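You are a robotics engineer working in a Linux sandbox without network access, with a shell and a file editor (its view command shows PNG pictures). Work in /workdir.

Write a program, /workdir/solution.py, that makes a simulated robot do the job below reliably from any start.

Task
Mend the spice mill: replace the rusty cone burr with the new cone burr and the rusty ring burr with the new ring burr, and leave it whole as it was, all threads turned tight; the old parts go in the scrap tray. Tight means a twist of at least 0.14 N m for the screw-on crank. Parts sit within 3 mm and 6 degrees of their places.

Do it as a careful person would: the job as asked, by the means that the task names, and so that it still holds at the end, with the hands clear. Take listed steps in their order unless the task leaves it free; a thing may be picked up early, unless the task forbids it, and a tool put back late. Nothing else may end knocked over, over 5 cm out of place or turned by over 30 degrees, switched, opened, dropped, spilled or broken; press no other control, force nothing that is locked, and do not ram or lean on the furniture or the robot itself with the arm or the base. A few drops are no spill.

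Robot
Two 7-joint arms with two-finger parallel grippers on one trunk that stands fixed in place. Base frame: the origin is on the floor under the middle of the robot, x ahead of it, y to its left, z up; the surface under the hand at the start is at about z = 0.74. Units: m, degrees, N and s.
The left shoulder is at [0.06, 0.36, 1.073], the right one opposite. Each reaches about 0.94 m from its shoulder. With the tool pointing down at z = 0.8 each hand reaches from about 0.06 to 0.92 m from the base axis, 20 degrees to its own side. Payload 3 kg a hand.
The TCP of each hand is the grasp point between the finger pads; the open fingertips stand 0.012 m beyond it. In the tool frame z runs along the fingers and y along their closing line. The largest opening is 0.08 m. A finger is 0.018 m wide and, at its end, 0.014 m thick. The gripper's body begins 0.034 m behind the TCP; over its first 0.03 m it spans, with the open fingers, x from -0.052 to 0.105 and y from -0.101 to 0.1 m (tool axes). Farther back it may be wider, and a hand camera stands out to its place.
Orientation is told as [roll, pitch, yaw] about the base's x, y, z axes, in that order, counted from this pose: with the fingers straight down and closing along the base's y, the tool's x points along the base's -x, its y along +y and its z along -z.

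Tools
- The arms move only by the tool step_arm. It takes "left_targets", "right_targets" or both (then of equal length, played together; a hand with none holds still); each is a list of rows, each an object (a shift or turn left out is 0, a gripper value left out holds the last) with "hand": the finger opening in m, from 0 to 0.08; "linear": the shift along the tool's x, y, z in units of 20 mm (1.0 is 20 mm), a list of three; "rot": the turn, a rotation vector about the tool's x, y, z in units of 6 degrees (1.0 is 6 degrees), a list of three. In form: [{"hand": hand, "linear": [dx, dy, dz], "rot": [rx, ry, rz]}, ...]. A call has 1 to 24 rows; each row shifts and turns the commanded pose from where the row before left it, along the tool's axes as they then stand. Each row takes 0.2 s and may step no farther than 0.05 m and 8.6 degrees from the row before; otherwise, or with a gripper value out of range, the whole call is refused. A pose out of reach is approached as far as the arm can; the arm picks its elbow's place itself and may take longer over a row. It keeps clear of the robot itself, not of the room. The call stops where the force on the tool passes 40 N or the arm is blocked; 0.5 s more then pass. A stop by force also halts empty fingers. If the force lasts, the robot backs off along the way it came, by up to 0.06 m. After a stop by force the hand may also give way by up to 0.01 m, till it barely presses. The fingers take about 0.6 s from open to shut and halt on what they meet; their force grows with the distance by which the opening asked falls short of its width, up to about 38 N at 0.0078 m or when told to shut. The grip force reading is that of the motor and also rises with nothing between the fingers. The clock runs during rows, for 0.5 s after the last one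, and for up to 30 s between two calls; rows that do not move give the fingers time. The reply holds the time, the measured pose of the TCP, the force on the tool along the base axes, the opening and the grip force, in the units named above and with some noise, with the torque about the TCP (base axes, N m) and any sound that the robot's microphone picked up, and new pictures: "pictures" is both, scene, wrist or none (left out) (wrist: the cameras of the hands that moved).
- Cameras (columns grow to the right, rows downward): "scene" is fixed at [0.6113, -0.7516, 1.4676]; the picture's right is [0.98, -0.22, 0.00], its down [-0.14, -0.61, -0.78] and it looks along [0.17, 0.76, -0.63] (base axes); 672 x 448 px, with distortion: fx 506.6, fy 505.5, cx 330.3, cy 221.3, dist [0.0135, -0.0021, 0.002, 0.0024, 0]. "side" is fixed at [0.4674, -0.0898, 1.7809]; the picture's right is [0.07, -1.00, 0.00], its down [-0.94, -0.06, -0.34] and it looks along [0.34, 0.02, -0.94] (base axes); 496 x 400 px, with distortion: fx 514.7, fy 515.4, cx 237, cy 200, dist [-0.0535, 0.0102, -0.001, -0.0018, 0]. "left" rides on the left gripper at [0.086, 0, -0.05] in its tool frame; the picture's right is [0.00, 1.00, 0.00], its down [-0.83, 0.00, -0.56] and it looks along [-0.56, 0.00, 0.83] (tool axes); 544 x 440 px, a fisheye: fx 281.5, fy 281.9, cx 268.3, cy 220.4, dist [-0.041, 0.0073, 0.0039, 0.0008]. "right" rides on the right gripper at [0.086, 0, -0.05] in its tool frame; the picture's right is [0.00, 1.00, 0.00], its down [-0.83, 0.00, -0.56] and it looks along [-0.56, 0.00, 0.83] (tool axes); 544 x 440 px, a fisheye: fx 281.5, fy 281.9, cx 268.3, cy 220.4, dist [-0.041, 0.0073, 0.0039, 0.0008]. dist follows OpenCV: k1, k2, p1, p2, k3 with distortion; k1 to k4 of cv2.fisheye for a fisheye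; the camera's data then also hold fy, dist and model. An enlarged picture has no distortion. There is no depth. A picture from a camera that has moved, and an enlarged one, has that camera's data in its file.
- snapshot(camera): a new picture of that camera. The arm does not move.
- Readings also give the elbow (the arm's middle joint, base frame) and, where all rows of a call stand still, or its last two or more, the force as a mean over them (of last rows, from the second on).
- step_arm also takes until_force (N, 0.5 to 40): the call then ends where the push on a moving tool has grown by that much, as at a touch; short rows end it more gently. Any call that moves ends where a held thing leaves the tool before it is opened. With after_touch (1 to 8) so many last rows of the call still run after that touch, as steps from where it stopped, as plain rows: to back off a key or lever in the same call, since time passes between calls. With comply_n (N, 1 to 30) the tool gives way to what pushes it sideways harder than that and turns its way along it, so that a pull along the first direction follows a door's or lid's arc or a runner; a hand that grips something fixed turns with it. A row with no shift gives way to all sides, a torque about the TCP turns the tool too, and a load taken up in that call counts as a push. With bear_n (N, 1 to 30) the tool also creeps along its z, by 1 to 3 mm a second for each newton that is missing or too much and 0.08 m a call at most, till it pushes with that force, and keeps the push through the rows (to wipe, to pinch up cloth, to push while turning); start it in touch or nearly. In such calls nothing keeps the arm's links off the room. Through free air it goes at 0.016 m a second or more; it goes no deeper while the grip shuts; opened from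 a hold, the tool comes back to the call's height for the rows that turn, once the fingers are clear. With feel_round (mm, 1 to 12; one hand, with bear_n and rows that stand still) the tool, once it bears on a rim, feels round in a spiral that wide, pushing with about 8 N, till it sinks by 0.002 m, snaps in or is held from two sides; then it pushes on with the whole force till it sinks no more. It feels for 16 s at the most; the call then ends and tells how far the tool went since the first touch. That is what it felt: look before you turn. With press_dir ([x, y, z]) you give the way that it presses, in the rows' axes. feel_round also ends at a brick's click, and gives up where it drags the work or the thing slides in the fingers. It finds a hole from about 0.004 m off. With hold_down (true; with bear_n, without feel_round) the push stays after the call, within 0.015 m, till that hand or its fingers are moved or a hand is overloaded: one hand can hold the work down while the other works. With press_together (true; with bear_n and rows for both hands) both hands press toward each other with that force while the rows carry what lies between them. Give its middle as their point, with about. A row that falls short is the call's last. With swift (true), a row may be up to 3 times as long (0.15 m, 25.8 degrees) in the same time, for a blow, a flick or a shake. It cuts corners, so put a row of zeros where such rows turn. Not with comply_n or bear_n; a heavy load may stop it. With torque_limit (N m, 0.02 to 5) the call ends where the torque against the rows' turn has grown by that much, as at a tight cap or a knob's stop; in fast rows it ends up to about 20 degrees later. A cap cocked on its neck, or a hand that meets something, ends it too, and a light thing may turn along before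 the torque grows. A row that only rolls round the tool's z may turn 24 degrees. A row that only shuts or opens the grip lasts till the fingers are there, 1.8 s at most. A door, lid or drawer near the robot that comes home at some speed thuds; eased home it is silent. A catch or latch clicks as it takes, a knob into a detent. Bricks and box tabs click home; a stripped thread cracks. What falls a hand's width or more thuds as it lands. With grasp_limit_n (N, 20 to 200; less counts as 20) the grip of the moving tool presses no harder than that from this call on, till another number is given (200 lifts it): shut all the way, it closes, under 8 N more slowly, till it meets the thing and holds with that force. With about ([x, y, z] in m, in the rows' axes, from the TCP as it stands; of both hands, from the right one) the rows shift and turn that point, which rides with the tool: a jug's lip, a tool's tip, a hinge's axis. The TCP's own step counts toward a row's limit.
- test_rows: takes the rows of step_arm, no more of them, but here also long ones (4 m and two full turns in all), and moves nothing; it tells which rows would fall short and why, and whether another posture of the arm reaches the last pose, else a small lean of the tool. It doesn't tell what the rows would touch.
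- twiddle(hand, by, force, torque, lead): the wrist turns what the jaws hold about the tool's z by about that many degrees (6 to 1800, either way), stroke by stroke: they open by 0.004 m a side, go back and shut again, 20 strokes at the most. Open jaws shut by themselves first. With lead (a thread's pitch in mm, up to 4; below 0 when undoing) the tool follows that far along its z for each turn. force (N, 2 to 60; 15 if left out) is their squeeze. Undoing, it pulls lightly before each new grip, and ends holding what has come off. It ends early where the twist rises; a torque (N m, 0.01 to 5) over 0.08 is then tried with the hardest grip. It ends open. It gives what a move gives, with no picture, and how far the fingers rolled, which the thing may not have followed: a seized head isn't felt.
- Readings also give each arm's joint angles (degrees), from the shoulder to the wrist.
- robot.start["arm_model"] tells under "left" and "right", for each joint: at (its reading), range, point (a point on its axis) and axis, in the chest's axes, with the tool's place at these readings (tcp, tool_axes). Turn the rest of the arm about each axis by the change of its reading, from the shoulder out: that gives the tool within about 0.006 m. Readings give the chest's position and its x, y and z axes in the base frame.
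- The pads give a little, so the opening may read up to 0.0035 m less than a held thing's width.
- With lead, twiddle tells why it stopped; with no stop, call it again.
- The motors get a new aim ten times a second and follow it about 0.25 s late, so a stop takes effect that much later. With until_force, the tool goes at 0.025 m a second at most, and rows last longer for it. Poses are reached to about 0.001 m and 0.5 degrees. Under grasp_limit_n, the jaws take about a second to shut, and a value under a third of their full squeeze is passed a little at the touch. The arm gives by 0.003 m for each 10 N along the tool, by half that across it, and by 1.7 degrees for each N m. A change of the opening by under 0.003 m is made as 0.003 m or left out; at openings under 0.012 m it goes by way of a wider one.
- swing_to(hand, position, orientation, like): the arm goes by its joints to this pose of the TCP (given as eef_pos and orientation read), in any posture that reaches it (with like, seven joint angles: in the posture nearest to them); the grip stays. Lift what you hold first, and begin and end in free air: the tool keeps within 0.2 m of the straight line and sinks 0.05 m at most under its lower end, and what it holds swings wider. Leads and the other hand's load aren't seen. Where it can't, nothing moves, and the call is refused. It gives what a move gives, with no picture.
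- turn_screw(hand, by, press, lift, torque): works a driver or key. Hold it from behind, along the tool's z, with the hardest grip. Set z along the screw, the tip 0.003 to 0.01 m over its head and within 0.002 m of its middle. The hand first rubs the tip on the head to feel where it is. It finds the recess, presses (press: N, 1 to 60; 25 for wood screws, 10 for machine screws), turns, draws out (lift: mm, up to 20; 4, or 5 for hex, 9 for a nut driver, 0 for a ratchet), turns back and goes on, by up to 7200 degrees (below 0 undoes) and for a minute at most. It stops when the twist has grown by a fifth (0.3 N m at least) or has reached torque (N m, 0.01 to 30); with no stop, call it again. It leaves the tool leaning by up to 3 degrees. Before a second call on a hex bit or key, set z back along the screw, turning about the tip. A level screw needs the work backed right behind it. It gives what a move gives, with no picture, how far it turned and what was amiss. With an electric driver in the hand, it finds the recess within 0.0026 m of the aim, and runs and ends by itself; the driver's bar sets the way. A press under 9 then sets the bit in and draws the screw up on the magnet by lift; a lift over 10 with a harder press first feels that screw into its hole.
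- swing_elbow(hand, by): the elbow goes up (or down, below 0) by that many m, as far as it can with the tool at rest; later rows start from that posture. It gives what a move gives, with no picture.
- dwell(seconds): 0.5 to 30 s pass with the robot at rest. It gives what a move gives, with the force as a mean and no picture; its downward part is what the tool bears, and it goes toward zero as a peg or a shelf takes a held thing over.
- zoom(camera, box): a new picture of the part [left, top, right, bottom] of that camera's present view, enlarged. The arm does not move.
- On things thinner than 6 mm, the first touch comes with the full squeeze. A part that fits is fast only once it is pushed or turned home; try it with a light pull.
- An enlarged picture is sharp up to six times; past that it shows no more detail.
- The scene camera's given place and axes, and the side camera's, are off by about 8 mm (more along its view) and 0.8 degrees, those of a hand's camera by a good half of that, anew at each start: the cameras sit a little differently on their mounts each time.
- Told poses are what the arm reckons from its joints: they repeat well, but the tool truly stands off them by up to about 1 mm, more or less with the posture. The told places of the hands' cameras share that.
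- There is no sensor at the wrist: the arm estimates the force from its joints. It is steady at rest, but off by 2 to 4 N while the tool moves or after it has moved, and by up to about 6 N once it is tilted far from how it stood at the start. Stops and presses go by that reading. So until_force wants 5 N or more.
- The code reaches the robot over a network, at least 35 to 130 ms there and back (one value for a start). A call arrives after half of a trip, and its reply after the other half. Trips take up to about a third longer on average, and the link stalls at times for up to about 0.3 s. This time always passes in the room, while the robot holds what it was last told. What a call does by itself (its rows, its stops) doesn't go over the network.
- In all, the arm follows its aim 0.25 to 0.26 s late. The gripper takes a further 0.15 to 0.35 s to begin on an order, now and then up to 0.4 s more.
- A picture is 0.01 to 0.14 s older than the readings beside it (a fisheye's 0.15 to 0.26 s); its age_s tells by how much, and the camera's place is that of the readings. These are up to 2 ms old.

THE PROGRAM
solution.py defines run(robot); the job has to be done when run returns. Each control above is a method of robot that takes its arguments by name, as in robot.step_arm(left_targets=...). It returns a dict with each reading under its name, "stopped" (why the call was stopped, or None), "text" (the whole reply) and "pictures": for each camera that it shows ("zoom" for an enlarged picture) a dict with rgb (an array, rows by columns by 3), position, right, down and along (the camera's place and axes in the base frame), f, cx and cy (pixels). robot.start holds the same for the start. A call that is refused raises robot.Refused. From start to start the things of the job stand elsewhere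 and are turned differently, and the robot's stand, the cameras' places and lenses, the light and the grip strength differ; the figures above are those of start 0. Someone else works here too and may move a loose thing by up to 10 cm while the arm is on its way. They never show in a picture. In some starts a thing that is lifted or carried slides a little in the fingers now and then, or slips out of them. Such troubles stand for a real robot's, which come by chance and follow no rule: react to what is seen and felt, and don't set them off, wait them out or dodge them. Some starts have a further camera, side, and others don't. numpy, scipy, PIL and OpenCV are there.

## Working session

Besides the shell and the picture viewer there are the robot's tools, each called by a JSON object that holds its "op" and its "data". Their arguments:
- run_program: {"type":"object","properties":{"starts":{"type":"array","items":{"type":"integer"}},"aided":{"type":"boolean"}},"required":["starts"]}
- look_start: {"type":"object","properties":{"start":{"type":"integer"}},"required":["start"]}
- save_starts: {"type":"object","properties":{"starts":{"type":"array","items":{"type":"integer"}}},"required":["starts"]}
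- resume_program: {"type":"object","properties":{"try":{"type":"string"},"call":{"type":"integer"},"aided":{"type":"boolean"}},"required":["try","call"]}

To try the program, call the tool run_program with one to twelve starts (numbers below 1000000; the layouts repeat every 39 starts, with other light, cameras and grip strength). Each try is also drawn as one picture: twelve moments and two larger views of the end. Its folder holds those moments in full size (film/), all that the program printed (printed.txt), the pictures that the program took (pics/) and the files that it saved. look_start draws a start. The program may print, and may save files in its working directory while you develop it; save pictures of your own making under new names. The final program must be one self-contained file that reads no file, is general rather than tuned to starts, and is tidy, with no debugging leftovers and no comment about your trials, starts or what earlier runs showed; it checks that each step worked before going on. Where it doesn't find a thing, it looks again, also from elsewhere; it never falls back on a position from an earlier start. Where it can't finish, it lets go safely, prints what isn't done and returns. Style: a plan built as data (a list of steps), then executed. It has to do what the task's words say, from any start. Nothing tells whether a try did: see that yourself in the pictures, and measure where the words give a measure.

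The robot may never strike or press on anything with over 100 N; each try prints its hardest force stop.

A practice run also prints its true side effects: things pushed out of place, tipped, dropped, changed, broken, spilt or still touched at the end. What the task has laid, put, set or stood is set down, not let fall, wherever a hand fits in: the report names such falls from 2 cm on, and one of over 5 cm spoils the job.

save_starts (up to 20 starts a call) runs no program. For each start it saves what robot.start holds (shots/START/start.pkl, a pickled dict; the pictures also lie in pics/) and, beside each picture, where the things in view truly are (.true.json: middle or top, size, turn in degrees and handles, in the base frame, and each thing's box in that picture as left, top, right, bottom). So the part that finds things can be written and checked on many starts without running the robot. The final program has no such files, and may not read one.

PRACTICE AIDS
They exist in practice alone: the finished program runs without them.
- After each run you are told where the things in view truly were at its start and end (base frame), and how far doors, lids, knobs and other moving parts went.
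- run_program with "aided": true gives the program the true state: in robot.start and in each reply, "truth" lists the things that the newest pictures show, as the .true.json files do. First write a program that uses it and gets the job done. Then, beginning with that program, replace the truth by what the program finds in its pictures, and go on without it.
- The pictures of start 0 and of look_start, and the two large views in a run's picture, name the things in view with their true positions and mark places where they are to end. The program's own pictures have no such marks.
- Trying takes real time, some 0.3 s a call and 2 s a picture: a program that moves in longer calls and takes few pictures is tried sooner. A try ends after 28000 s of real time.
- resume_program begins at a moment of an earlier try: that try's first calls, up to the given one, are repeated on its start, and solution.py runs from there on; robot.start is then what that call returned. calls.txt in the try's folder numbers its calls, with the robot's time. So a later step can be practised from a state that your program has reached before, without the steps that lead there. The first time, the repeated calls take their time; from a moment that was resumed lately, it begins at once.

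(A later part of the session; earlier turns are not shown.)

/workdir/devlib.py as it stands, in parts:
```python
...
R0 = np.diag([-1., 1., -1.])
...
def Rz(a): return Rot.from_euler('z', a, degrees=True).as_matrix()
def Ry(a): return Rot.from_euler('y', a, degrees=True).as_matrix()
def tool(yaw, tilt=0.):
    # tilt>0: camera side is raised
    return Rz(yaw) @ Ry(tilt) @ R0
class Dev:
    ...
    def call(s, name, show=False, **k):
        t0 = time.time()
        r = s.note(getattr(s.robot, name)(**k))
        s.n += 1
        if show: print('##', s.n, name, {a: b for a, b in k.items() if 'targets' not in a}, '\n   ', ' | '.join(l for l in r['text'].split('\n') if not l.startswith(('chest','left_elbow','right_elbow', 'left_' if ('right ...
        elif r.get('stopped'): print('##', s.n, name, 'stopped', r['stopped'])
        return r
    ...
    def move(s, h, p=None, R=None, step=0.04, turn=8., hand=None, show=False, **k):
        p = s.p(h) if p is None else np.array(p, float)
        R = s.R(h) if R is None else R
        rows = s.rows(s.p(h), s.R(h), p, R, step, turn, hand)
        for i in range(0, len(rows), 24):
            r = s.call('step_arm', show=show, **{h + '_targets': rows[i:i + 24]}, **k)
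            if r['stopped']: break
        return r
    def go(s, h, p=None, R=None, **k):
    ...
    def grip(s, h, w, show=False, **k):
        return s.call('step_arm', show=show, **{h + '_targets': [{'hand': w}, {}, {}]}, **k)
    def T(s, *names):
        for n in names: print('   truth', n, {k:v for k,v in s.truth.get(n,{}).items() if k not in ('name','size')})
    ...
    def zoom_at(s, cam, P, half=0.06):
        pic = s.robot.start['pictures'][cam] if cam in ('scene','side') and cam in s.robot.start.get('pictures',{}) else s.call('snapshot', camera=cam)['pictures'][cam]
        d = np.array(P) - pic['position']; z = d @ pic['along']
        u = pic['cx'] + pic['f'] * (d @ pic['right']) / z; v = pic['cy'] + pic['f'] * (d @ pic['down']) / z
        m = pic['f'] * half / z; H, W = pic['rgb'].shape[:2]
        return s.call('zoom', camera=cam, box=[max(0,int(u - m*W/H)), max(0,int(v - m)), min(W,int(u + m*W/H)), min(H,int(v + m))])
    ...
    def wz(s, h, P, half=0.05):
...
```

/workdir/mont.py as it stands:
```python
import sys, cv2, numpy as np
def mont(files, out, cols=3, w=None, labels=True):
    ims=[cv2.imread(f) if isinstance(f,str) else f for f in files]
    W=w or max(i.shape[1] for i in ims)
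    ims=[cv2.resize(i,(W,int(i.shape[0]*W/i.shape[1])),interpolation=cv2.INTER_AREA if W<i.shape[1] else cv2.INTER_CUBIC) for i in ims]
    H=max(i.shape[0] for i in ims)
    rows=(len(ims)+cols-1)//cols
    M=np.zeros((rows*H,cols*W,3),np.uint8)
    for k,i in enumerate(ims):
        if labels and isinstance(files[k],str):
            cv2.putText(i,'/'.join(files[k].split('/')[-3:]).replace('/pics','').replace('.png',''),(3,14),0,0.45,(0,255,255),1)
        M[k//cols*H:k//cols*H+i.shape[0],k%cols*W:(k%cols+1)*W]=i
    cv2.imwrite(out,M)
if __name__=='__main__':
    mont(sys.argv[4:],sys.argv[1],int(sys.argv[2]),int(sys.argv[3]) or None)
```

{"op": "run_program", "data": {"starts": [1,9,12,13], "aided": true}}

```text
start 1: the program ran to its end; ended at 53 s after 38 calls; force stops 0; side effects: none; picture: runs/008_start1/film.png
truly, at the start (base frame, m): spice mill middle [0.569, -0.043, 0.824], turned -82.0 degrees; new cone burr middle [0.773, -0.311, 0.761], turned -4.0 degrees; new ring burr middle [0.65, -0.191, 0.752], turned 51.0 degrees; hopper middle [0.572, -0.042, 0.865], turned -82.0 degrees; screw-on crank middle [0.602, -0.039, 0.915], turned -82.0 degrees; rusty cone burr middle [0.572, -0.042, 0.849], turned -82.0 degrees; rusty ring burr middle [0.572, -0.042, 0.84], turned -82.0 degrees; scrap top [0.675, 0.27, 0.744], turned -90.0 degrees; scrap tray middle [0.675, 0.27, 0.752], turned -90.0 degrees
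truly, at the end (base frame, m): spice mill middle [0.569, -0.043, 0.824], turned -82.0 degrees; new cone burr middle [0.773, -0.311, 0.761], turned -4.0 degrees; new ring burr middle [0.65, -0.191, 0.752], turned 51.0 degrees; hopper middle [0.572, -0.042, 0.865], turned -82.0 degrees; screw-on crank middle [0.602, -0.039, 0.915], turned -82.0 degrees; rusty cone burr middle [0.572, -0.042, 0.849], turned -82.0 degrees; rusty ring burr middle [0.572, -0.042, 0.84], turned -82.0 degrees; scrap top [0.675, 0.27, 0.744], turned -90.0 degrees; scrap tray middle [0.675, 0.27, 0.752], turned -90.0 degrees

start 9: the program ran to its end; ended at 52 s after 38 calls; force stops 0; side effects: none; picture: runs/008_start9/film.png
truly, at the start (base frame, m): spice mill middle [0.606, -0.019, 0.824], turned -106.0 degrees; new cone burr middle [0.617, -0.194, 0.761], turned -132.0 degrees; new ring burr middle [0.471, -0.143, 0.752], turned 120.0 degrees; hopper middle [0.609, -0.019, 0.865], turned -106.0 degrees; screw-on crank middle [0.638, -0.028, 0.915], turned -106.0 degrees; rusty cone burr middle [0.609, -0.019, 0.849], turned -106.0 degrees; rusty ring burr middle [0.609, -0.019, 0.84], turned -106.0 degrees; scrap top [0.675, 0.22, 0.744], turned -90.0 degrees; scrap tray middle [0.675, 0.22, 0.752], turned -90.0 degrees
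truly, at the end (base frame, m): spice mill middle [0.606, -0.019, 0.824], turned -106.0 degrees; new cone burr middle [0.617, -0.194, 0.761], turned -132.0 degrees; new ring burr middle [0.471, -0.143, 0.752], turned 120.0 degrees; hopper middle [0.609, -0.019, 0.865], turned -106.0 degrees; screw-on crank middle [0.638, -0.028, 0.915], turned -106.0 degrees; rusty cone burr middle [0.609, -0.019, 0.849], turned -106.0 degrees; rusty ring burr middle [0.609, -0.019, 0.84], turned -106.0 degrees; scrap top [0.675, 0.22, 0.744], turned -90.0 degrees; scrap tray middle [0.675, 0.22, 0.752], turned -90.0 degrees

start 12: the program ran to its end; ended at 52 s after 38 calls; force stops 0; side effects: none; picture: runs/008_start12/film.png
truly, at the start (base frame, m): spice mill middle [0.588, 0.016, 0.824], turned -93.0 degrees; new cone burr middle [0.561, -0.196, 0.761], turned 177.0 degrees; new ring burr middle [0.705, -0.119, 0.752], turned -79.0 degrees; hopper middle [0.591, 0.016, 0.865], turned -93.0 degrees; screw-on crank middle [0.621, 0.014, 0.915], turned -93.0 degrees; rusty cone burr middle [0.591, 0.016, 0.849], turned -93.0 degrees; rusty ring burr middle [0.591, 0.016, 0.84], turned -93.0 degrees; scrap top [0.725, 0.27, 0.744], turned -90.0 degrees
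truly, at the end (base frame, m): spice mill middle [0.588, 0.016, 0.824], turned -93.0 degrees; new cone burr middle [0.561, -0.196, 0.761], turned 177.0 degrees; new ring burr middle [0.705, -0.119, 0.752], turned -79.0 degrees; hopper middle [0.591, 0.016, 0.865], turned -93.0 degrees; screw-on crank middle [0.621, 0.014, 0.915], turned -93.0 degrees; rusty cone burr middle [0.591, 0.016, 0.849], turned -93.0 degrees; rusty ring burr middle [0.591, 0.016, 0.84], turned -93.0 degrees; scrap top [0.725, 0.27, 0.744], turned -90.0 degrees; scrap tray middle [0.725, 0.27, 0.752], turned -90.0 degrees

start 13: the program ran to its end; ended at 52 s after 38 calls; force stops 0; side effects: none; picture: runs/008_start13/film.png
truly, at the start (base frame, m): spice mill middle [0.565, -0.054, 0.824], turned -77.0 degrees; new cone burr middle [0.754, -0.163, 0.761], turned 54.0 degrees; new ring burr middle [0.719, -0.008, 0.752], turned 93.0 degrees; hopper middle [0.568, -0.053, 0.865], turned -77.0 degrees; screw-on crank middle [0.598, -0.046, 0.915], turned -77.0 degrees; rusty cone burr middle [0.568, -0.053, 0.849], turned -77.0 degrees; rusty ring burr middle [0.568, -0.053, 0.84], turned -77.0 degrees; scrap top [0.675, 0.27, 0.744], turned -90.0 degrees; scrap tray middle [0.675, 0.27, 0.752], turned -90.0 degrees
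truly, at the end (base frame, m): spice mill middle [0.565, -0.054, 0.824], turned -77.0 degrees; new cone burr middle [0.754, -0.163, 0.761], turned 54.0 degrees; new ring burr middle [0.719, -0.008, 0.752], turned 93.0 degrees; hopper middle [0.568, -0.053, 0.865], turned -77.0 degrees; screw-on crank middle [0.598, -0.046, 0.915], turned -77.0 degrees; rusty cone burr middle [0.568, -0.053, 0.849], turned -77.0 degrees; rusty ring burr middle [0.568, -0.053, 0.84], turned -77.0 degrees; scrap top [0.675, 0.27, 0.744], turned -90.0 degrees; scrap tray middle [0.675, 0.27, 0.752], turned -90.0 degrees
```

```bash
cd /workdir; ls runs; ls runs/008*; python3 mont.py m1.png 6 330 $(ls runs/008*/pics/*.png | grep -v 000_)
```

```text
002_start0
003_start8
004_start8
005_start8
006_start8
007_start8
008_start1
008_start12
008_start13
008_start9
runs/008_start1:
calls.txt
film
film.png
pics
printed.txt
solution.py
views.pkl

runs/008_start12:
calls.txt
film
film.png
pics
printed.txt
solution.py
views.pkl

runs/008_start13:
calls.txt
film
film.png
pics
printed.txt
solution.py
views.pkl

runs/008_start9:
calls.txt
film
film.png
pics
printed.txt
solution.py
views.pkl
```

View /workdir/m1.png

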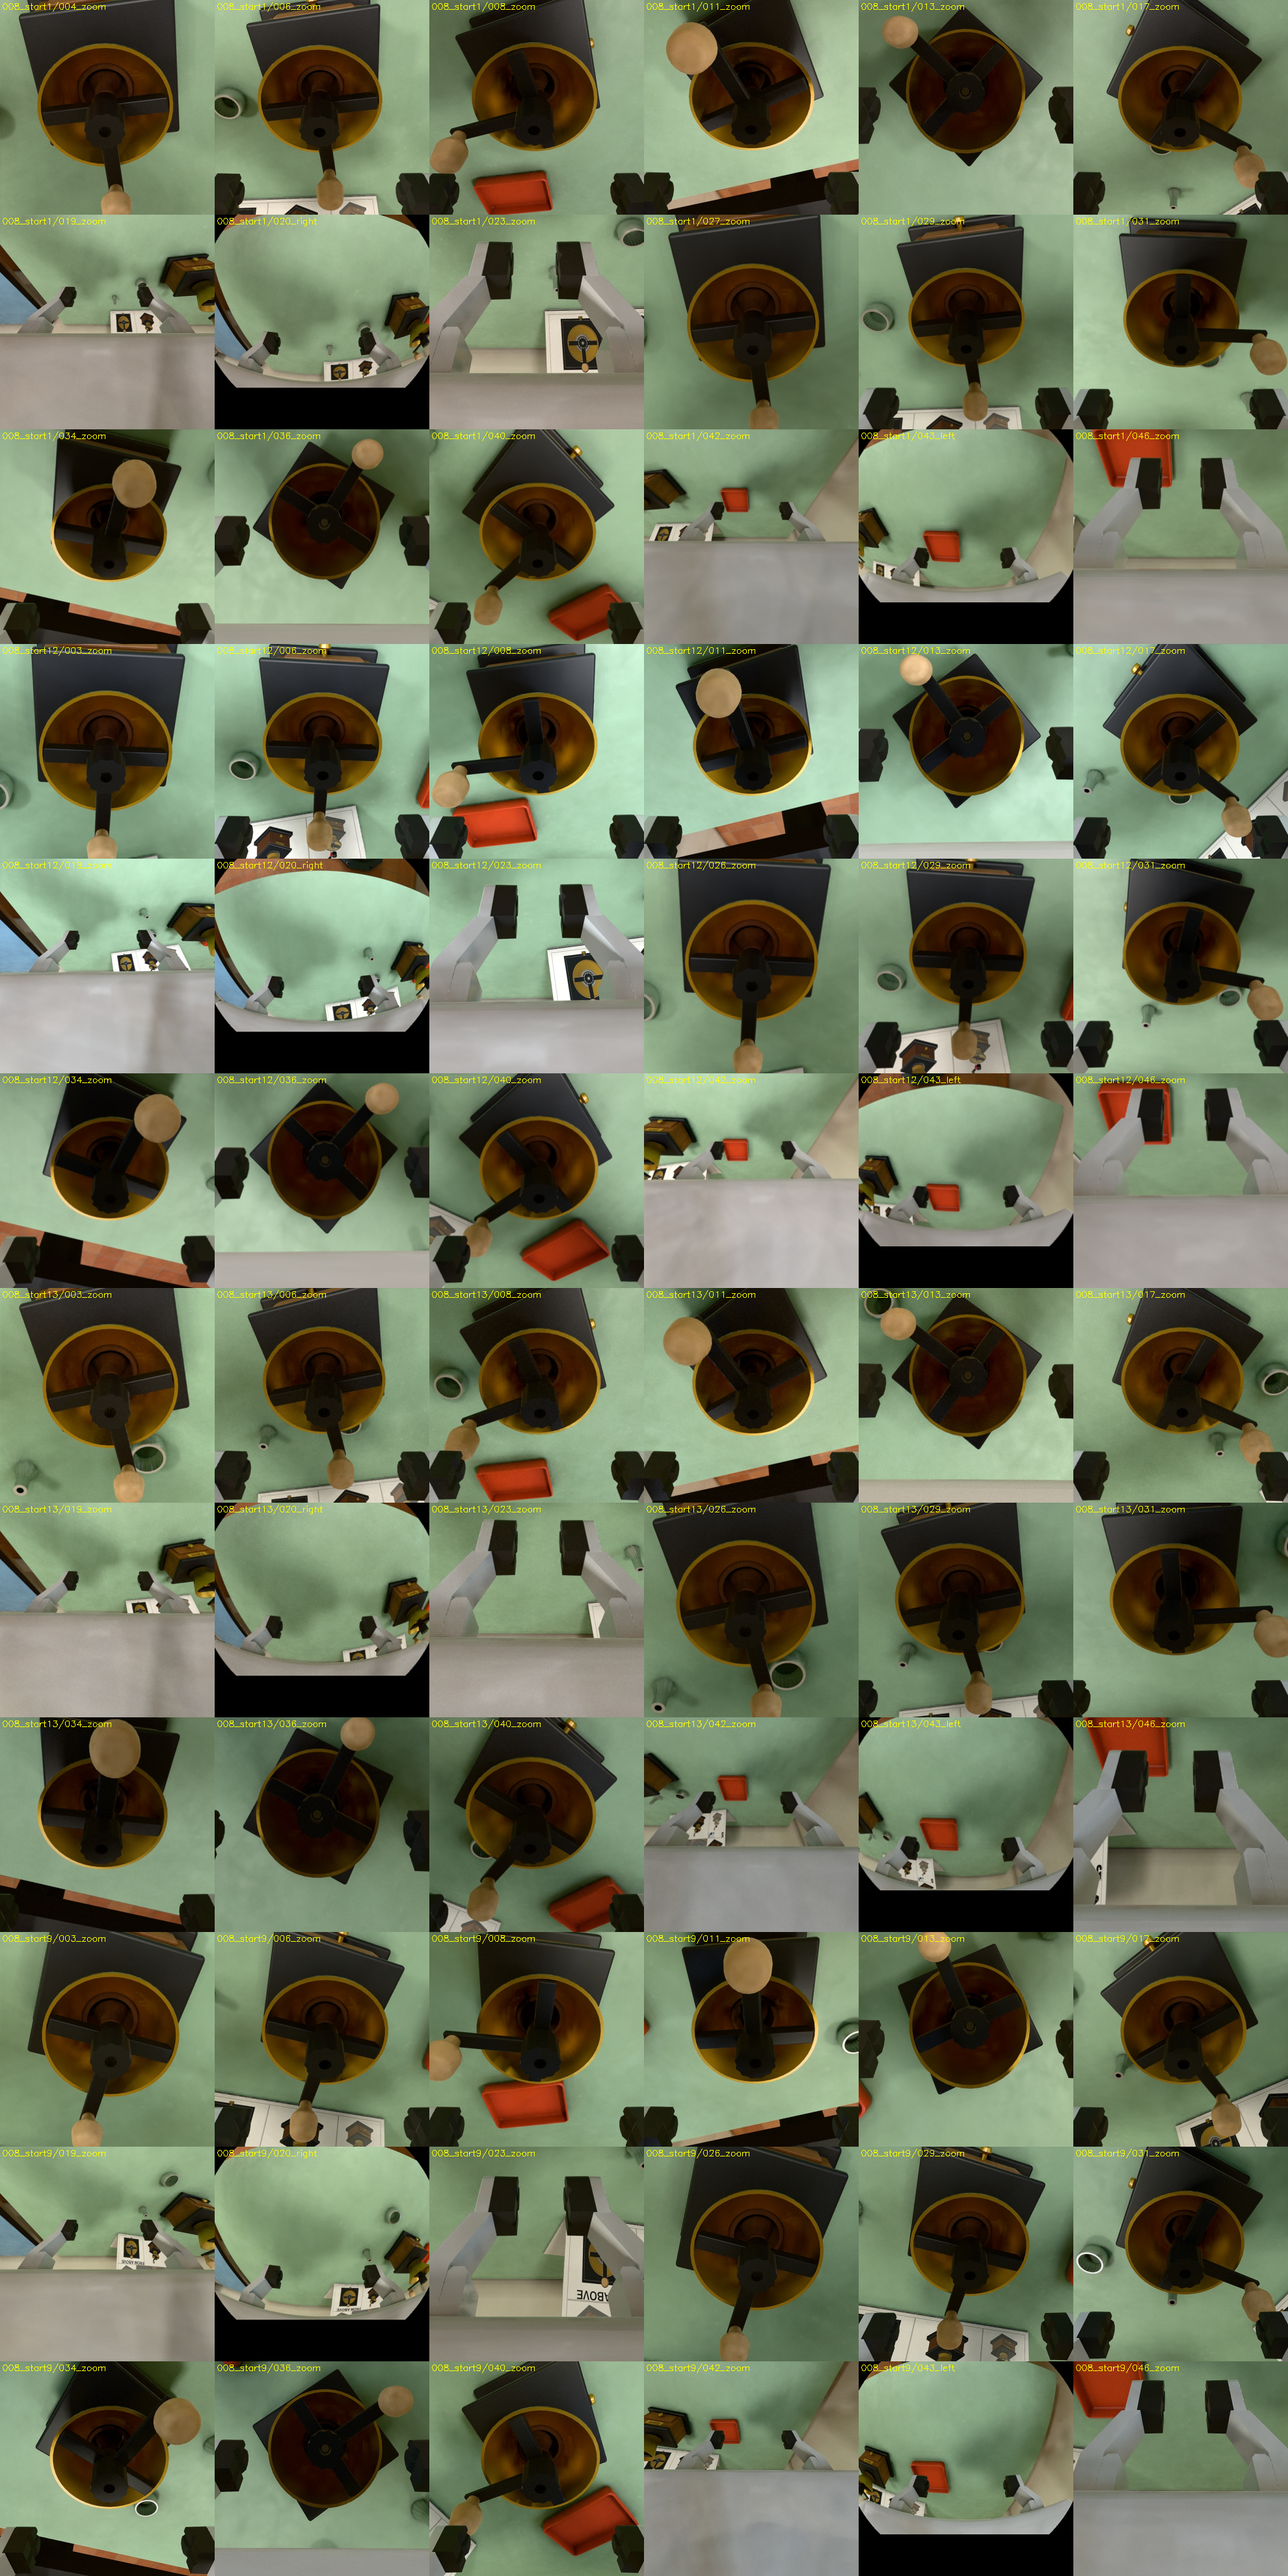

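```bash
cd /workdir; cat > vis0.py <<'EOF'
import numpy as np, cv2, pickle, glob
from scipy.spatial.transform import Rotation as Rot
from scipy.optimize import least_squares
np.set_printoptions(precision=3, suppress=True, linewidth=200)
class View:
    def __init__(s, pic, mount=np.zeros(6)):
        s.pic=pic; s.rgb=np.asarray(pic['rgb']); s.mount=np.array(mount,float)
        A=np.column_stack([pic['right'],pic['down'],pic['along']]); U,_,Vt=np.linalg.svd(A); s.A0=U@Vt; s.C0=np.array(pic['position'],float)
        s.f=np.array([pic['f'],pic.get('fy',pic['f'])]); s.c=np.array([pic['cx'],pic['cy']])
        s.img=cv2.GaussianBlur(np.sqrt(s.rgb.astype(np.float32)/255+0.02),(0,0),0.8)
    def frame(s, m=None):
        m=s.mount if m is None else m
        return s.C0+s.A0@m[:3], s.A0@Rot.from_rotvec(m[3:]).as_matrix()
    def project(s,P,m=None):
        C,A=s.frame(m); X=(P-C)@A
        return X[...,:2]/X[...,2:]*s.f+s.c
    def rays(s,uv,m=None):
        C,A=s.frame(m); x=(np.asarray(uv,float)-s.c)/s.f
        return C, np.concatenate([x,np.ones_like(x[...,:1])],-1)@A.T
    def on_plane(s,uv,z,m=None):
        C,d=s.rays(uv,m); return C+d*((z-C[2])/d[...,2:])
    def sample(s,uv,img=None):
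        return cv2.remap(s.img if img is None else img,uv[...,0].astype(np.float32),uv[...,1].astype(np.float32),cv2.INTER_LINEAR,borderMode=cv2.BORDER_REPLICATE)
    def plan(s,c,half,res,img=None):
        g=np.arange(-round(half/res),round(half/res)+1)*res
        P=np.stack(np.broadcast_arrays(c[0]+g[None,:],c[1]+g[:,None],c[2]),-1)
        return s.sample(s.project(P),img),g
def circle(c,r,n=120):
    a=np.arange(n)*2*np.pi/n; N=np.stack([np.cos(a),np.sin(a),0*a],1)
    return np.array(c)+r*N,N
def field(im):
    gx=cv2.Scharr(im,-1,1,0)/32; gy=cv2.Scharr(im,-1,0,1)/32
    a=(gx*gx).sum(2); b=(gy*gy).sum(2); c=(gx*gy).sum(2); t=a+b
    t=t+9*np.median(t)
    return (a-b)/t,2*c/t
def circ_search(v,c,radii,span,res):
    im,g=v.plan(c,max(radii)+span,res); f1,f2=field(im)
    k=int(max(radii)/res)+2; y,x=np.mgrid[-k:k+1,-k:k+1]; r=np.hypot(x,y); th=np.arctan2(y,x)
    w=sum(np.exp(-0.5*((r-q/res)/0.8)**2) for q in radii); w/=w.sum()
    S=cv2.filter2D(f1,-1,(w*np.cos(2*th)).astype(np.float32),borderType=0)+cv2.filter2D(f2,-1,(w*np.sin(2*th)).astype(np.float32),borderType=0)
    S[(np.abs(g)>span)[None,:]|(np.abs(g)>span)[:,None]]=-1
    i,j=np.unravel_index(S.argmax(),S.shape)
    return np.array([c[0]+g[j],c[1]+g[i],c[2]]),S.max()
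def edges(v,P,N,reach):
    uv=v.project(P); T=np.cross(N,[0,0,1]); t=v.project(P+1e-4*T)-uv; t/=np.linalg.norm(t,axis=1)[:,None]
    n=np.stack([t[:,1],-t[:,0]],1); sc=((v.project(P+1e-3*N)-uv)*n).sum(1)/1e-3
    s=np.linspace(-reach,reach,21)[None,:]*np.abs(sc)[:,None]
    q=uv[:,None]+s[...,None]*n[:,None]
    g=np.linalg.norm(v.sample(q+0.75*n[:,None])-v.sample(q-0.75*n[:,None]),axis=2)
    k=g.argmax(1); ok=(k>0)&(k<20); k=np.clip(k,1,19); i=np.arange(len(k))
    a,b,c=g[i,k-1],g[i,k],g[i,k+1]
    w=np.maximum(g-0.7*b[:,None],0); off=(w*s).sum(1)/(w.sum(1)+1e-9)
    e=uv+off[:,None]*n
    ok&=(b>0.02)&(e>2).all(1)&(e<np.array(v.rgb.shape[1::-1])-3).all(1)
    return e[ok]
EOF
cat > ba1.py <<'EOF'
from vis0 import *
res={}
for run in sorted(glob.glob('runs/008_*')):
    D=pickle.load(open(run+'/views.pkl','rb')); c=np.array(D['truth']['hopper']['centre'])
    for h in ('right','left'):
        V=[View(o['pic']) for o in D['out'] if o['hand']==h and o['tag']=='rim']
        x=np.array([0,0,0,0,0,0,c[0],c[1],0.890,0.0515,0.0487])
        E=[]
        for v in V:
            best=max((circ_search(v,[c[0],c[1],z],x[9:11],0.015,0.0005) for z in np.arange(0.876,0.904,0.002)),key=lambda t:t[1])
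            E.append([edges(v,*circle(best[0],r),0.0012) for r in x[9:11]])
        for it in range(3):
            def f(x):
                return np.concatenate([(np.linalg.norm(v.on_plane(e,x[8],x[:6])[:,:2]-x[6:8],axis=1)-x[9+k])*1000 for v,ee in zip(V,E) for k,e in enumerate(ee)])
            s=least_squares(f,x,loss='cauchy',f_scale=0.3,x_scale=1e-3); x=s.x
            for v in V: v.mount=x[:6]
            E=[[edges(v,*circle(x[6:9],r),0.001) for r in x[9:11]] for v in V]
        print(run,h,'t',x[:3]*1000,'r',np.degrees(x[3:6]),'c-true',(x[6:8]-c[:2])*1000,'z',x[8]*1000,'R',x[9:]*1000,'mad',np.median(np.abs(s.fun)))
        # per-view centre
        for v,ee in zip(V,E):
            g=lambda y: np.concatenate([(np.linalg.norm(v.on_plane(e,y[2])[:,:2]-y[:2],axis=1)-x[9+k])*1000 for k,e in enumerate(ee)])
            s=least_squares(g,x[6:9],loss='cauchy',f_scale=0.15,x_scale=1e-3)
            print('      ',(s.x-x[6:9])*1000,[len(e) for e in ee],np.median(np.abs(s.fun)).round(3))
        res[run,h]=x
pickle.dump(res,open('ba1.pkl','wb'))
EOF
python3 ba1.py
```

```text
runs/008_start1 right t [ 1.503  1.87  -0.624] r [ 0.229 -0.095  0.062] c-true [ 1.237 -1.365] z 888.1237377389879 R [50.132 47.519] mad 0.0804912658108961
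       [ 0.069  0.004 -0.08 ] [114, 115] 0.075
       [ 0.094 -0.088  0.061] [115, 116] 0.082
       [-0.037  0.145 -0.047] [112, 112] 0.07
       [-0.021 -0.041 -0.094] [110, 112] 0.063
       [-0.002  0.005 -0.027] [110, 116] 0.039
       [-0.059  0.027 -0.05 ] [114, 114] 0.072
runs/008_start1 left t [  0.523  -3.344 -12.492] r [-0.396 -0.255  0.128] c-true [-0.606 -0.651] z 888.6616533261849 R [50.04 47.4 ] mad 0.12464809152328699
       [ 0.049  0.012 -0.029] [113, 115] 0.113
       [-0.077  0.09  -0.24 ] [115, 115] 0.122
       [ 0.211 -0.011  0.232] [114, 111] 0.108
       [-0.1    0.057  0.01 ] [108, 108] 0.077
       [-0.01  -0.007 -0.058] [112, 115] 0.077
       [ 0.2    0.031 -0.124] [115, 114] 0.102
runs/008_start12 right t [-1.266  0.921 -7.493] r [0.289 0.471 0.153] c-true [-0.558 -0.703] z 888.7732635982767 R [50.03  47.417] mad 0.10115806556460633
       [ 0.029  0.018 -0.008] [114, 115] 0.085
       [-0.112 -0.041 -0.036] [116, 115] 0.09
       [ 0.049  0.047 -0.135] [115, 112] 0.059
       [0.043 0.028 0.208] [107, 110] 0.054
       [-0.015  0.023 -0.269] [114, 116] 0.049
       [0.192 0.038 0.073] [116, 114] 0.081
runs/008_start12 left t [-2.079  5.065 -8.283] r [ 0.262  0.269 -0.034] c-true [-0.593  0.007] z 888.3420515984992 R [50.121 47.453] mad 0.1449043944339555
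       [-0.011  0.024  0.077] [114, 116] 0.122
       [ 0.138 -0.085 -0.07 ] [116, 116] 0.156
       [ 0.207  0.054 -0.149] [111, 113] 0.131
       [-0.235 -0.025 -0.096] [110, 111] 0.092
       [-0.009  0.016  0.238] [112, 116] 0.122
       [ 0.034  0.046 -0.228] [115, 114] 0.137
runs/008_start13 right t [-0.347  5.06  -3.33 ] r [ 0.017 -0.165 -0.192] c-true [-0.974 -0.064] z 887.999323973255 R [50.017 47.376] mad 0.10994391190118774
       [ 0.054 -0.01  -0.024] [119, 119] 0.106
       [ 0.088  0.108 -0.013] [118, 119] 0.118
       [0.013 0.016 0.108] [118, 115] 0.083
       [ 0.043 -0.043 -0.062] [114, 119] 0.077
       [-0.014  0.004 -0.075] [116, 118] 0.075
       [-0.102 -0.133 -0.099] [118, 116] 0.114
runs/008_start13 left t [5.491 0.454 6.281] r [-0.374 -0.297  0.038] c-true [0.086 0.073] z 888.8124046271845 R [49.91  47.296] mad 0.10238751735533805
       [ 0.023  0.019 -0.013] [116, 116] 0.084
       [-0.133  0.051 -0.134] [113, 117] 0.094
       [ 0.051 -0.057  0.074] [116, 109] 0.085
       [ 0.007 -0.016 -0.008] [109, 110] 0.075
       [-0.015  0.001 -0.083] [117, 116] 0.081
       [0.182 0.037 0.055] [114, 116] 0.103
runs/008_start9 right t [-1.295  0.672  2.632] r [-0.158 -0.226  0.151] c-true [ 0.41  -0.182] z 888.3596888372434 R [49.939 47.331] mad 0.07723289563224545
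       [ 0.015 -0.003 -0.023] [115, 115] 0.066
       [ 0.052 -0.077  0.267] [113, 116] 0.078
       [-0.06   0.026  0.07 ] [115, 115] 0.062
       [-0.074  0.015 -0.179] [109, 109] 0.046
       [-0.006  0.001 -0.07 ] [113, 115] 0.048
       [-0.035 -0.015 -0.114] [115, 114] 0.073
runs/008_start9 left t [-0.339  3.217 -7.443] r [ 0.033 -0.592  0.188] c-true [-0.271  0.207] z 889.2604565453848 R [49.96  47.351] mad 0.07795623288182202
       [-0.003  0.013  0.018] [116, 116] 0.058
       [ 0.019 -0.068  0.186] [114, 115] 0.079
       [ 0.027 -0.064 -0.007] [116, 116] 0.05
       [-0.197  0.034 -0.303] [114, 119] 0.049
       [-0.012 -0.005 -0.203] [115, 116] 0.035
       [-0.158 -0.031  0.102] [114, 114] 0.055
```

```bash
cd /workdir; cat > fing1.py <<'EOF'
from vis0 import *
from mont import mont
res=pickle.load(open('ba1.pkl','rb')); ims=[]
for run in sorted(glob.glob('runs/008_*')):
    D=pickle.load(open(run+'/views.pkl','rb'))
    for h in ('right','left'):
        o=[o for o in D['out'] if o['hand']==h and o['tag']=='fing'][2]
        v=View(o['pic'],res[run,h][:6])
        y=np.arange(-350,351)*1e-4; z=np.arange(-160,-0+200)*1e-4
        # plane x=+0.009 of the tool
        P=np.stack(np.broadcast_arrays(0.009,y[None,:],z[::-1,None]),-1)@o['R'].T+o['p']
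        im=v.sample(v.project(P),v.rgb)[...,::-1].copy()
        im=(255*(im/255)**0.6).astype(np.uint8)
        for yy in (-o['w']/2,o['w']/2,-o['w']/2-0.014,o['w']/2+0.014): cv2.line(im,(int(350+yy*1e4),0),(int(350+yy*1e4),360),(0,0,255),1)
        for zz in (0.012,0): cv2.line(im,(0,int(199-zz*1e4)),(700,int(199-zz*1e4)),(0,0,255),1)
        ims.append(im); print(o['w'],o['pic']['f'])
mont(ims,'m1.png',2)
EOF
python3 fing1.py
```

```text
0.0197 556.3
0.0196 556.3
0.0204 556.3
0.0199 556.3
0.0202 556.3
0.0194 556.3
0.0202 556.3
0.0199 556.3
```

View /workdir/m1.png

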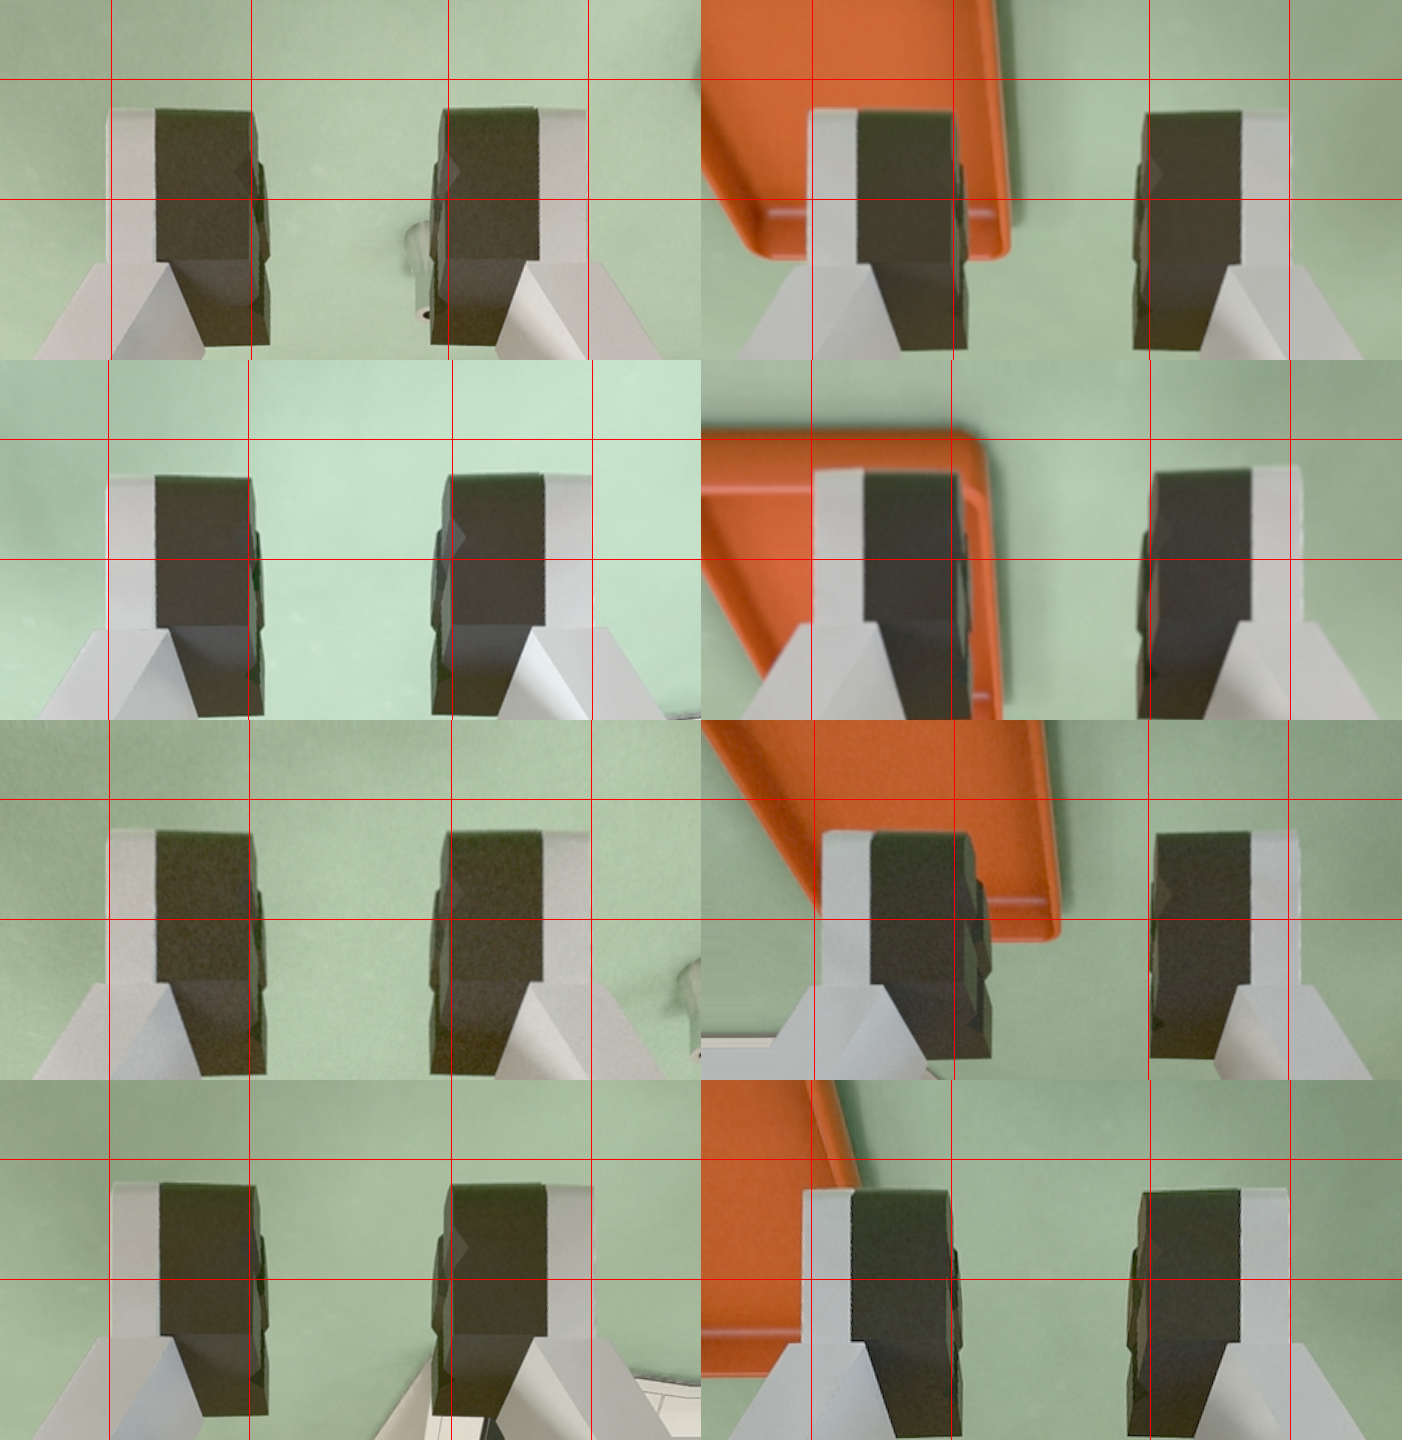

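```bash
cd /workdir; cat > kin0.py <<'EOF'
import numpy as np, pickle, glob
from scipy.spatial.transform import Rotation as Rot
np.set_printoptions(precision=4, suppress=True, linewidth=200)
def fk(m, chest, q):
    R=np.eye(3); t=np.zeros(3)
    for a,p,ax,qq in zip(m['at'],m['point'],m['axis'],q):
        Rj=Rot.from_rotvec(np.array(ax)/np.linalg.norm(ax)*np.radians(qq-a)).as_matrix()
        t=t+R@(p-Rj@np.array(p)); R=R@Rj
    return chest+t+R@m['tcp'], R@np.array(m['tool_axes']).T
for s in (1,13):
    st=pickle.load(open(f'shots/{s}/start.pkl','rb'))
    D=pickle.load(open(f'runs/008_start{s}/views.pkl','rb'))
    for o in D['out']:
        if o['tag']!='rim': continue
        p,R=fk(st['arm_model'][o['hand']],np.array(st['chest position']),o['q'])
        print(o['hand'],o['q'],(p-o['p'])*1000,np.degrees(Rot.from_matrix(R.T@o['R']).magnitude()).round(2))
EOF
python3 kin0.py
cat > e7.py <<'EOF'
def run(robot):
    d = Dev(robot); out=[]
    c = d.c('hopper')
    d.move('left',[0.45,0.30,1.05],tool(0))
    d.move('right',[0.50,-0.20,1.05],tool(0))
    # left camera looks along -y
    R = Rz(-90) @ Ry(-56) @ R0
    d.move('left',[0.50,0.12,1.03],R)
    d.call('dwell',seconds=0.5)
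    r=d.wz('left',d.p('right')+[0,0,0.09],0.16); out.append((r['pictures']['zoom'],d.p('right'),d.R('right')))
    d.move('right',None,tool(-90)); d.call('dwell',seconds=0.5)
    r=d.wz('left',d.p('right')+[0,0,0.09],0.16); out.append((r['pictures']['zoom'],d.p('right'),d.R('right')))
    d.move('right',None,tool(0)); d.move('right',None,tool(90)); d.call('dwell',seconds=0.5)
    r=d.wz('left',d.p('right')+[0,0,0.09],0.16); out.append((r['pictures']['zoom'],d.p('right'),d.R('right')))
    pickle.dump(out,open('hand.pkl','wb'))
    d.move('left',[0.45,0.40,1.1],tool(0))
    h='right'
    d.go(h,[c[0],c[1],0.97],tool(0),hand=0.04)
    d.go(h,[c[0],c[1],0.917],tool(0),step=0.02)
    d.grip(h,0.0); d.st(h)
    for k in range(5):
        d.call('step_arm',right_targets=[{'linear':[0,0.1,0]},{},{},{}]); d.st(h,'side')
    d.call('snapshot',camera='scene'); d.T('spice mill')
    for k in range(5):
        d.call('step_arm',right_targets=[{'linear':[0,0,-0.1]},{},{},{}]); d.st(h,'up')
    d.call('snapshot',camera='scene'); d.T('spice mill')
    d.call('step_arm',right_targets=[{'linear':[0,0,0.1]}]*5+[{},{},{}]); d.st(h,'down')
    for k in range(6):
        d.call('step_arm',right_targets=[{'rot':[0,0,0.5]},{},{},{}]); d.st(h,'tighten')
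    d.call('snapshot',camera='scene'); d.T('spice mill','screw-on crank','hopper')
    print(robot.test_rows(right_targets=[{'linear':[0,0,-5]},{'linear':[-30,0,0]}]))
EOF
cat devlib.py e7.py > solution.py
```

```text
right [15.5, 1.2, 19.2, 112.8, -0.5, 66.1, 35.0] [-0.09   -0.1214 -0.0686] 0.04
right [15.5, 16.3, 17.2, 113.4, -6.2, 51.2, 36.1] [ 0.4539 -0.6636 -0.2081] 0.1
right [6.6, 17.4, 26.8, 113.3, -10.1, 51.5, -41.5] [ 0.1451 -0.013  -0.2093] 0.05
right [-3.5, 19.4, 37.6, 113.2, -14.5, 51.9, -118.4] [0.0526 0.4798 0.2147] 0.08
right [18.4, 16.6, 25.2, 117.0, -62.9, 61.0, -58.6] [ 0.1174 -0.3262 -0.552 ] 0.11
right [23.6, 15.8, 8.7, 113.7, -3.3, 50.6, 84.2] [-0.0529 -0.5097 -0.5979] 0.11
left [19.3, 10.9, 23.5, 101.1, -4.7, 68.9, 44.0] [ 0.1972 -0.0234  0.625 ] 0.09
left [20.2, 24.8, 20.3, 101.6, -10.2, 55.4, 44.9] [-0.0488 -0.6347 -0.191 ] 0.1
left [10.0, 26.9, 32.1, 101.3, -16.9, 56.5, -31.4] [ 0.2093 -0.4562  0.0117] 0.12
left [-0.4, 31.0, 44.7, 100.9, -25.2, 58.4, -106.4] [ 0.1452 -0.8358  0.3103] 0.1
left [24.7, 27.2, 27.6, 102.5, -62.9, 70.5, -58.0] [0.6623 0.5371 0.1273] 0.04
left [28.7, 24.0, 10.8, 101.2, -5.4, 55.7, 91.8] [-0.1312 -0.8553  0.4413] 0.07
right [15.6, -0.6, 18.2, 114.8, 0.2, 65.8, 33.8] [ 0.2259 -0.3219 -0.2661] 0.09
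right [15.4, 14.8, 16.5, 115.5, -5.4, 50.4, 34.8] [-0.1338 -0.1493  0.3467] 0.03
right [6.9, 15.8, 25.4, 115.3, -8.7, 50.8, -43.1] [-0.1443 -0.3311  0.1454] 0.02
right [-2.5, 17.2, 35.4, 115.4, -12.9, 51.0, -119.9] [-0.5673 -0.3114 -0.6559] 0.08
right [18.2, 15.1, 24.5, 119.0, -63.0, 59.9, -58.4] [-0.4564  0.4143 -0.0666] 0.11
right [22.8, 14.4, 8.7, 115.4, -2.9, 50.5, 82.9] [ 0.2369 -0.9506  0.3515] 0.12
left [20.4, 11.8, 23.6, 100.1, -5.0, 69.1, 45.3] [-0.1162  0.0012  0.6114] 0.07
left [21.1, 25.3, 20.4, 100.7, -10.4, 55.8, 45.6] [-0.034   0.1644  0.3248] 0.06
left [11.0, 27.6, 32.2, 100.5, -17.3, 56.9, -30.2] [-0.2682  0.0635 -0.5849] 0.04
left [0.9, 31.9, 44.7, 99.7, -25.8, 59.1, -105.0] [-0.636  -0.1329  0.0768] 0.06
left [26.2, 28.3, 27.6, 100.7, -62.5, 72.1, -57.7] [-0.1514 -0.0405 -0.582 ] 0.09
left [28.8, 24.6, 11.6, 100.4, -5.6, 55.8, 92.5] [0.2318 0.7022 0.0657] 0.16
```

{"op": "run_program", "data": {"starts": [12], "aided": true}}

```text
start 12: the program ran to its end; ended at 56 s after 41 calls; force stops 0; side effects: cm crank is still touched; picture: runs/009_start12/film.png
truly, at the start (base frame, m): spice mill middle [0.588, 0.016, 0.824], turned -93.0 degrees; new cone burr middle [0.561, -0.196, 0.761], turned 177.0 degrees; new ring burr middle [0.705, -0.119, 0.752], turned -79.0 degrees; hopper middle [0.591, 0.016, 0.865], turned -93.0 degrees; screw-on crank middle [0.621, 0.014, 0.915], turned -93.0 degrees; rusty cone burr middle [0.591, 0.016, 0.849], turned -93.0 degrees; rusty ring burr middle [0.591, 0.016, 0.84], turned -93.0 degrees; scrap top [0.725, 0.27, 0.744], turned -90.0 degrees
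truly, at the end (base frame, m): spice mill middle [0.588, 0.018, 0.826], turned -93.0 degrees; new cone burr middle [0.561, -0.196, 0.761], turned 177.0 degrees; new ring burr middle [0.705, -0.119, 0.752], turned -79.0 degrees; hopper middle [0.591, 0.019, 0.866], turned -93.0 degrees; screw-on crank middle [0.622, 0.018, 0.917], turned -93.0 degrees; rusty cone burr middle [0.591, 0.019, 0.85], turned -93.0 degrees; rusty ring burr middle [0.591, 0.018, 0.841], turned -93.0 degrees; scrap top [0.725, 0.27, 0.744], turned -90.0 degrees; scrap tray middle [0.725, 0.27, 0.752], turned -90.0 degrees; leaflet middle [0.959, -0.096, 0.873], turned -77.0 degrees
, 4.7] T [-0.16, -0.13, -0.02] w 0.0273 gf 39.8 q [32.4, 28.5, 3.5, 101.9, -3.0, 50.3, 49.5]
tighten t 54.1 right p [0.593  0.0195 0.9179] o [-0.7, 0.1, -15.4] F [-0.2, -15.2, 4.3] T [0.04, 0.1, -0.04] w 0.0269 gf 40.2 q [32.8, 28.5, 3.1, 101.9, -2.4, 50.3, 52.4]
tighten t 55.5 right p [0.5931 0.0195 0.9179] o [-0.8, -0.3, -18.0] F [0.9, -15.1, 4.4] T [-0.19, 0.16, 0.19] w 0.0269 gf 40.1 q [33.4, 28.4, 2.5, 102.1, -2.5, 50.0, 55.1]
   truth spice mill {'centre': [0.588, 0.018, 0.826], 'yaw': -93.0, 'tilt': 1, 'foot_top_z': [0.74, 0.911]}
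   truth screw-on crank {'centre': [0.622, 0.018, 0.917], 'yaw': -93.0, 'tilt': 1, 'foot_top_z': [0.898, 0.936]}
   truth hopper {'centre': [0.591, 0.019, 0.866], 'yaw': -93.0, 'tilt': 1, 'foot_top_z': [0.834, 0.898]}
{'stopped': None, 'text': 'right hand would fall short: row 2 (row 2: the arm is stretched; short by 0.399 m and 0.0 degrees; no clear posture reaches the last pose from here)', 'right hand would fall short': 'row 2 (row 2: the arm is stretched; short by 0.399 m and 0.0 degrees; no clear posture reaches the last pose from here)', 'truth': [{'name': 'spice mill', 'centre': [0.588, 0.018, 0.826], 'size': [0.136, 0.142, 0.168], 'yaw': -93.0, 'tilt': 1, 'foot_top_z': [0.74, 0.911]}, {'name': 'new cone burr', 'centre': [0.561, -0.196, 0.761], 'size': [0.029, 0.028, 0.042], 'yaw': 177.0, 'tilt': 0, 'foot_top_z': [0.74, 0.782]}, {'name': 'new ring burr', 'centre': [0.705, -0.119, 0.752], 'size': [0.046, 0.046, 0.024], 'yaw': -79.0, 'tilt': 0, 'foot_top_z': [0.74, 0.764]}, {'name': 'hopper', 'centre': [0.591, 0.019, 0.866], 'size': [0.103, 0.103, 0.062], 'yaw': -93.0, 'tilt': 1, 'foot_top_z': [0.834, 0.898]}, {'name': 'screw-on crank', 'centre': [0.622, 0.018, 0.917], 'size': [0.028, 0.089, 0.038], 'yaw': -93.0, 'tilt': 1, 'foot_top_z': [0.898, 0.936]}, {'name': 'rusty cone burr', 'centre': [0.591, 0.019, 0.85], 'size': [0.029, 0.028, 0.042], 'yaw': -93.0, 'tilt': 1, 'foot_top_z': [0.829, 0.872]}, {'name': 'rusty ring burr', 'centre': [0.591, 0.018, 0.841], 'size': [0.046, 0.046, 0.024], 'yaw': -93.0, 'tilt': 1, 'foot_top_z': [0.829, 0.854]}, {'name': 'scrap', 'top': [0.725, 0.27, 0.744], 'size': [0.112, 0.152], 'yaw': -90.0}, {'name': 'scrap tray', 'centre': [0.725, 0.27, 0.752], 'size': [0.12, 0.16, 0.025], 'yaw': -90.0, 'tilt': 0, 'foot_top_z': [0.74, 0.765]}, {'name':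 'leaflet', 'centre': [0.959, -0.096, 0.873], 'size': [0.42, 0.193, 0.265], 'yaw': -77.0, 'tilt': 0, 'foot_top_z': [0.74, 1.005]}], 'pictures': {}}
```

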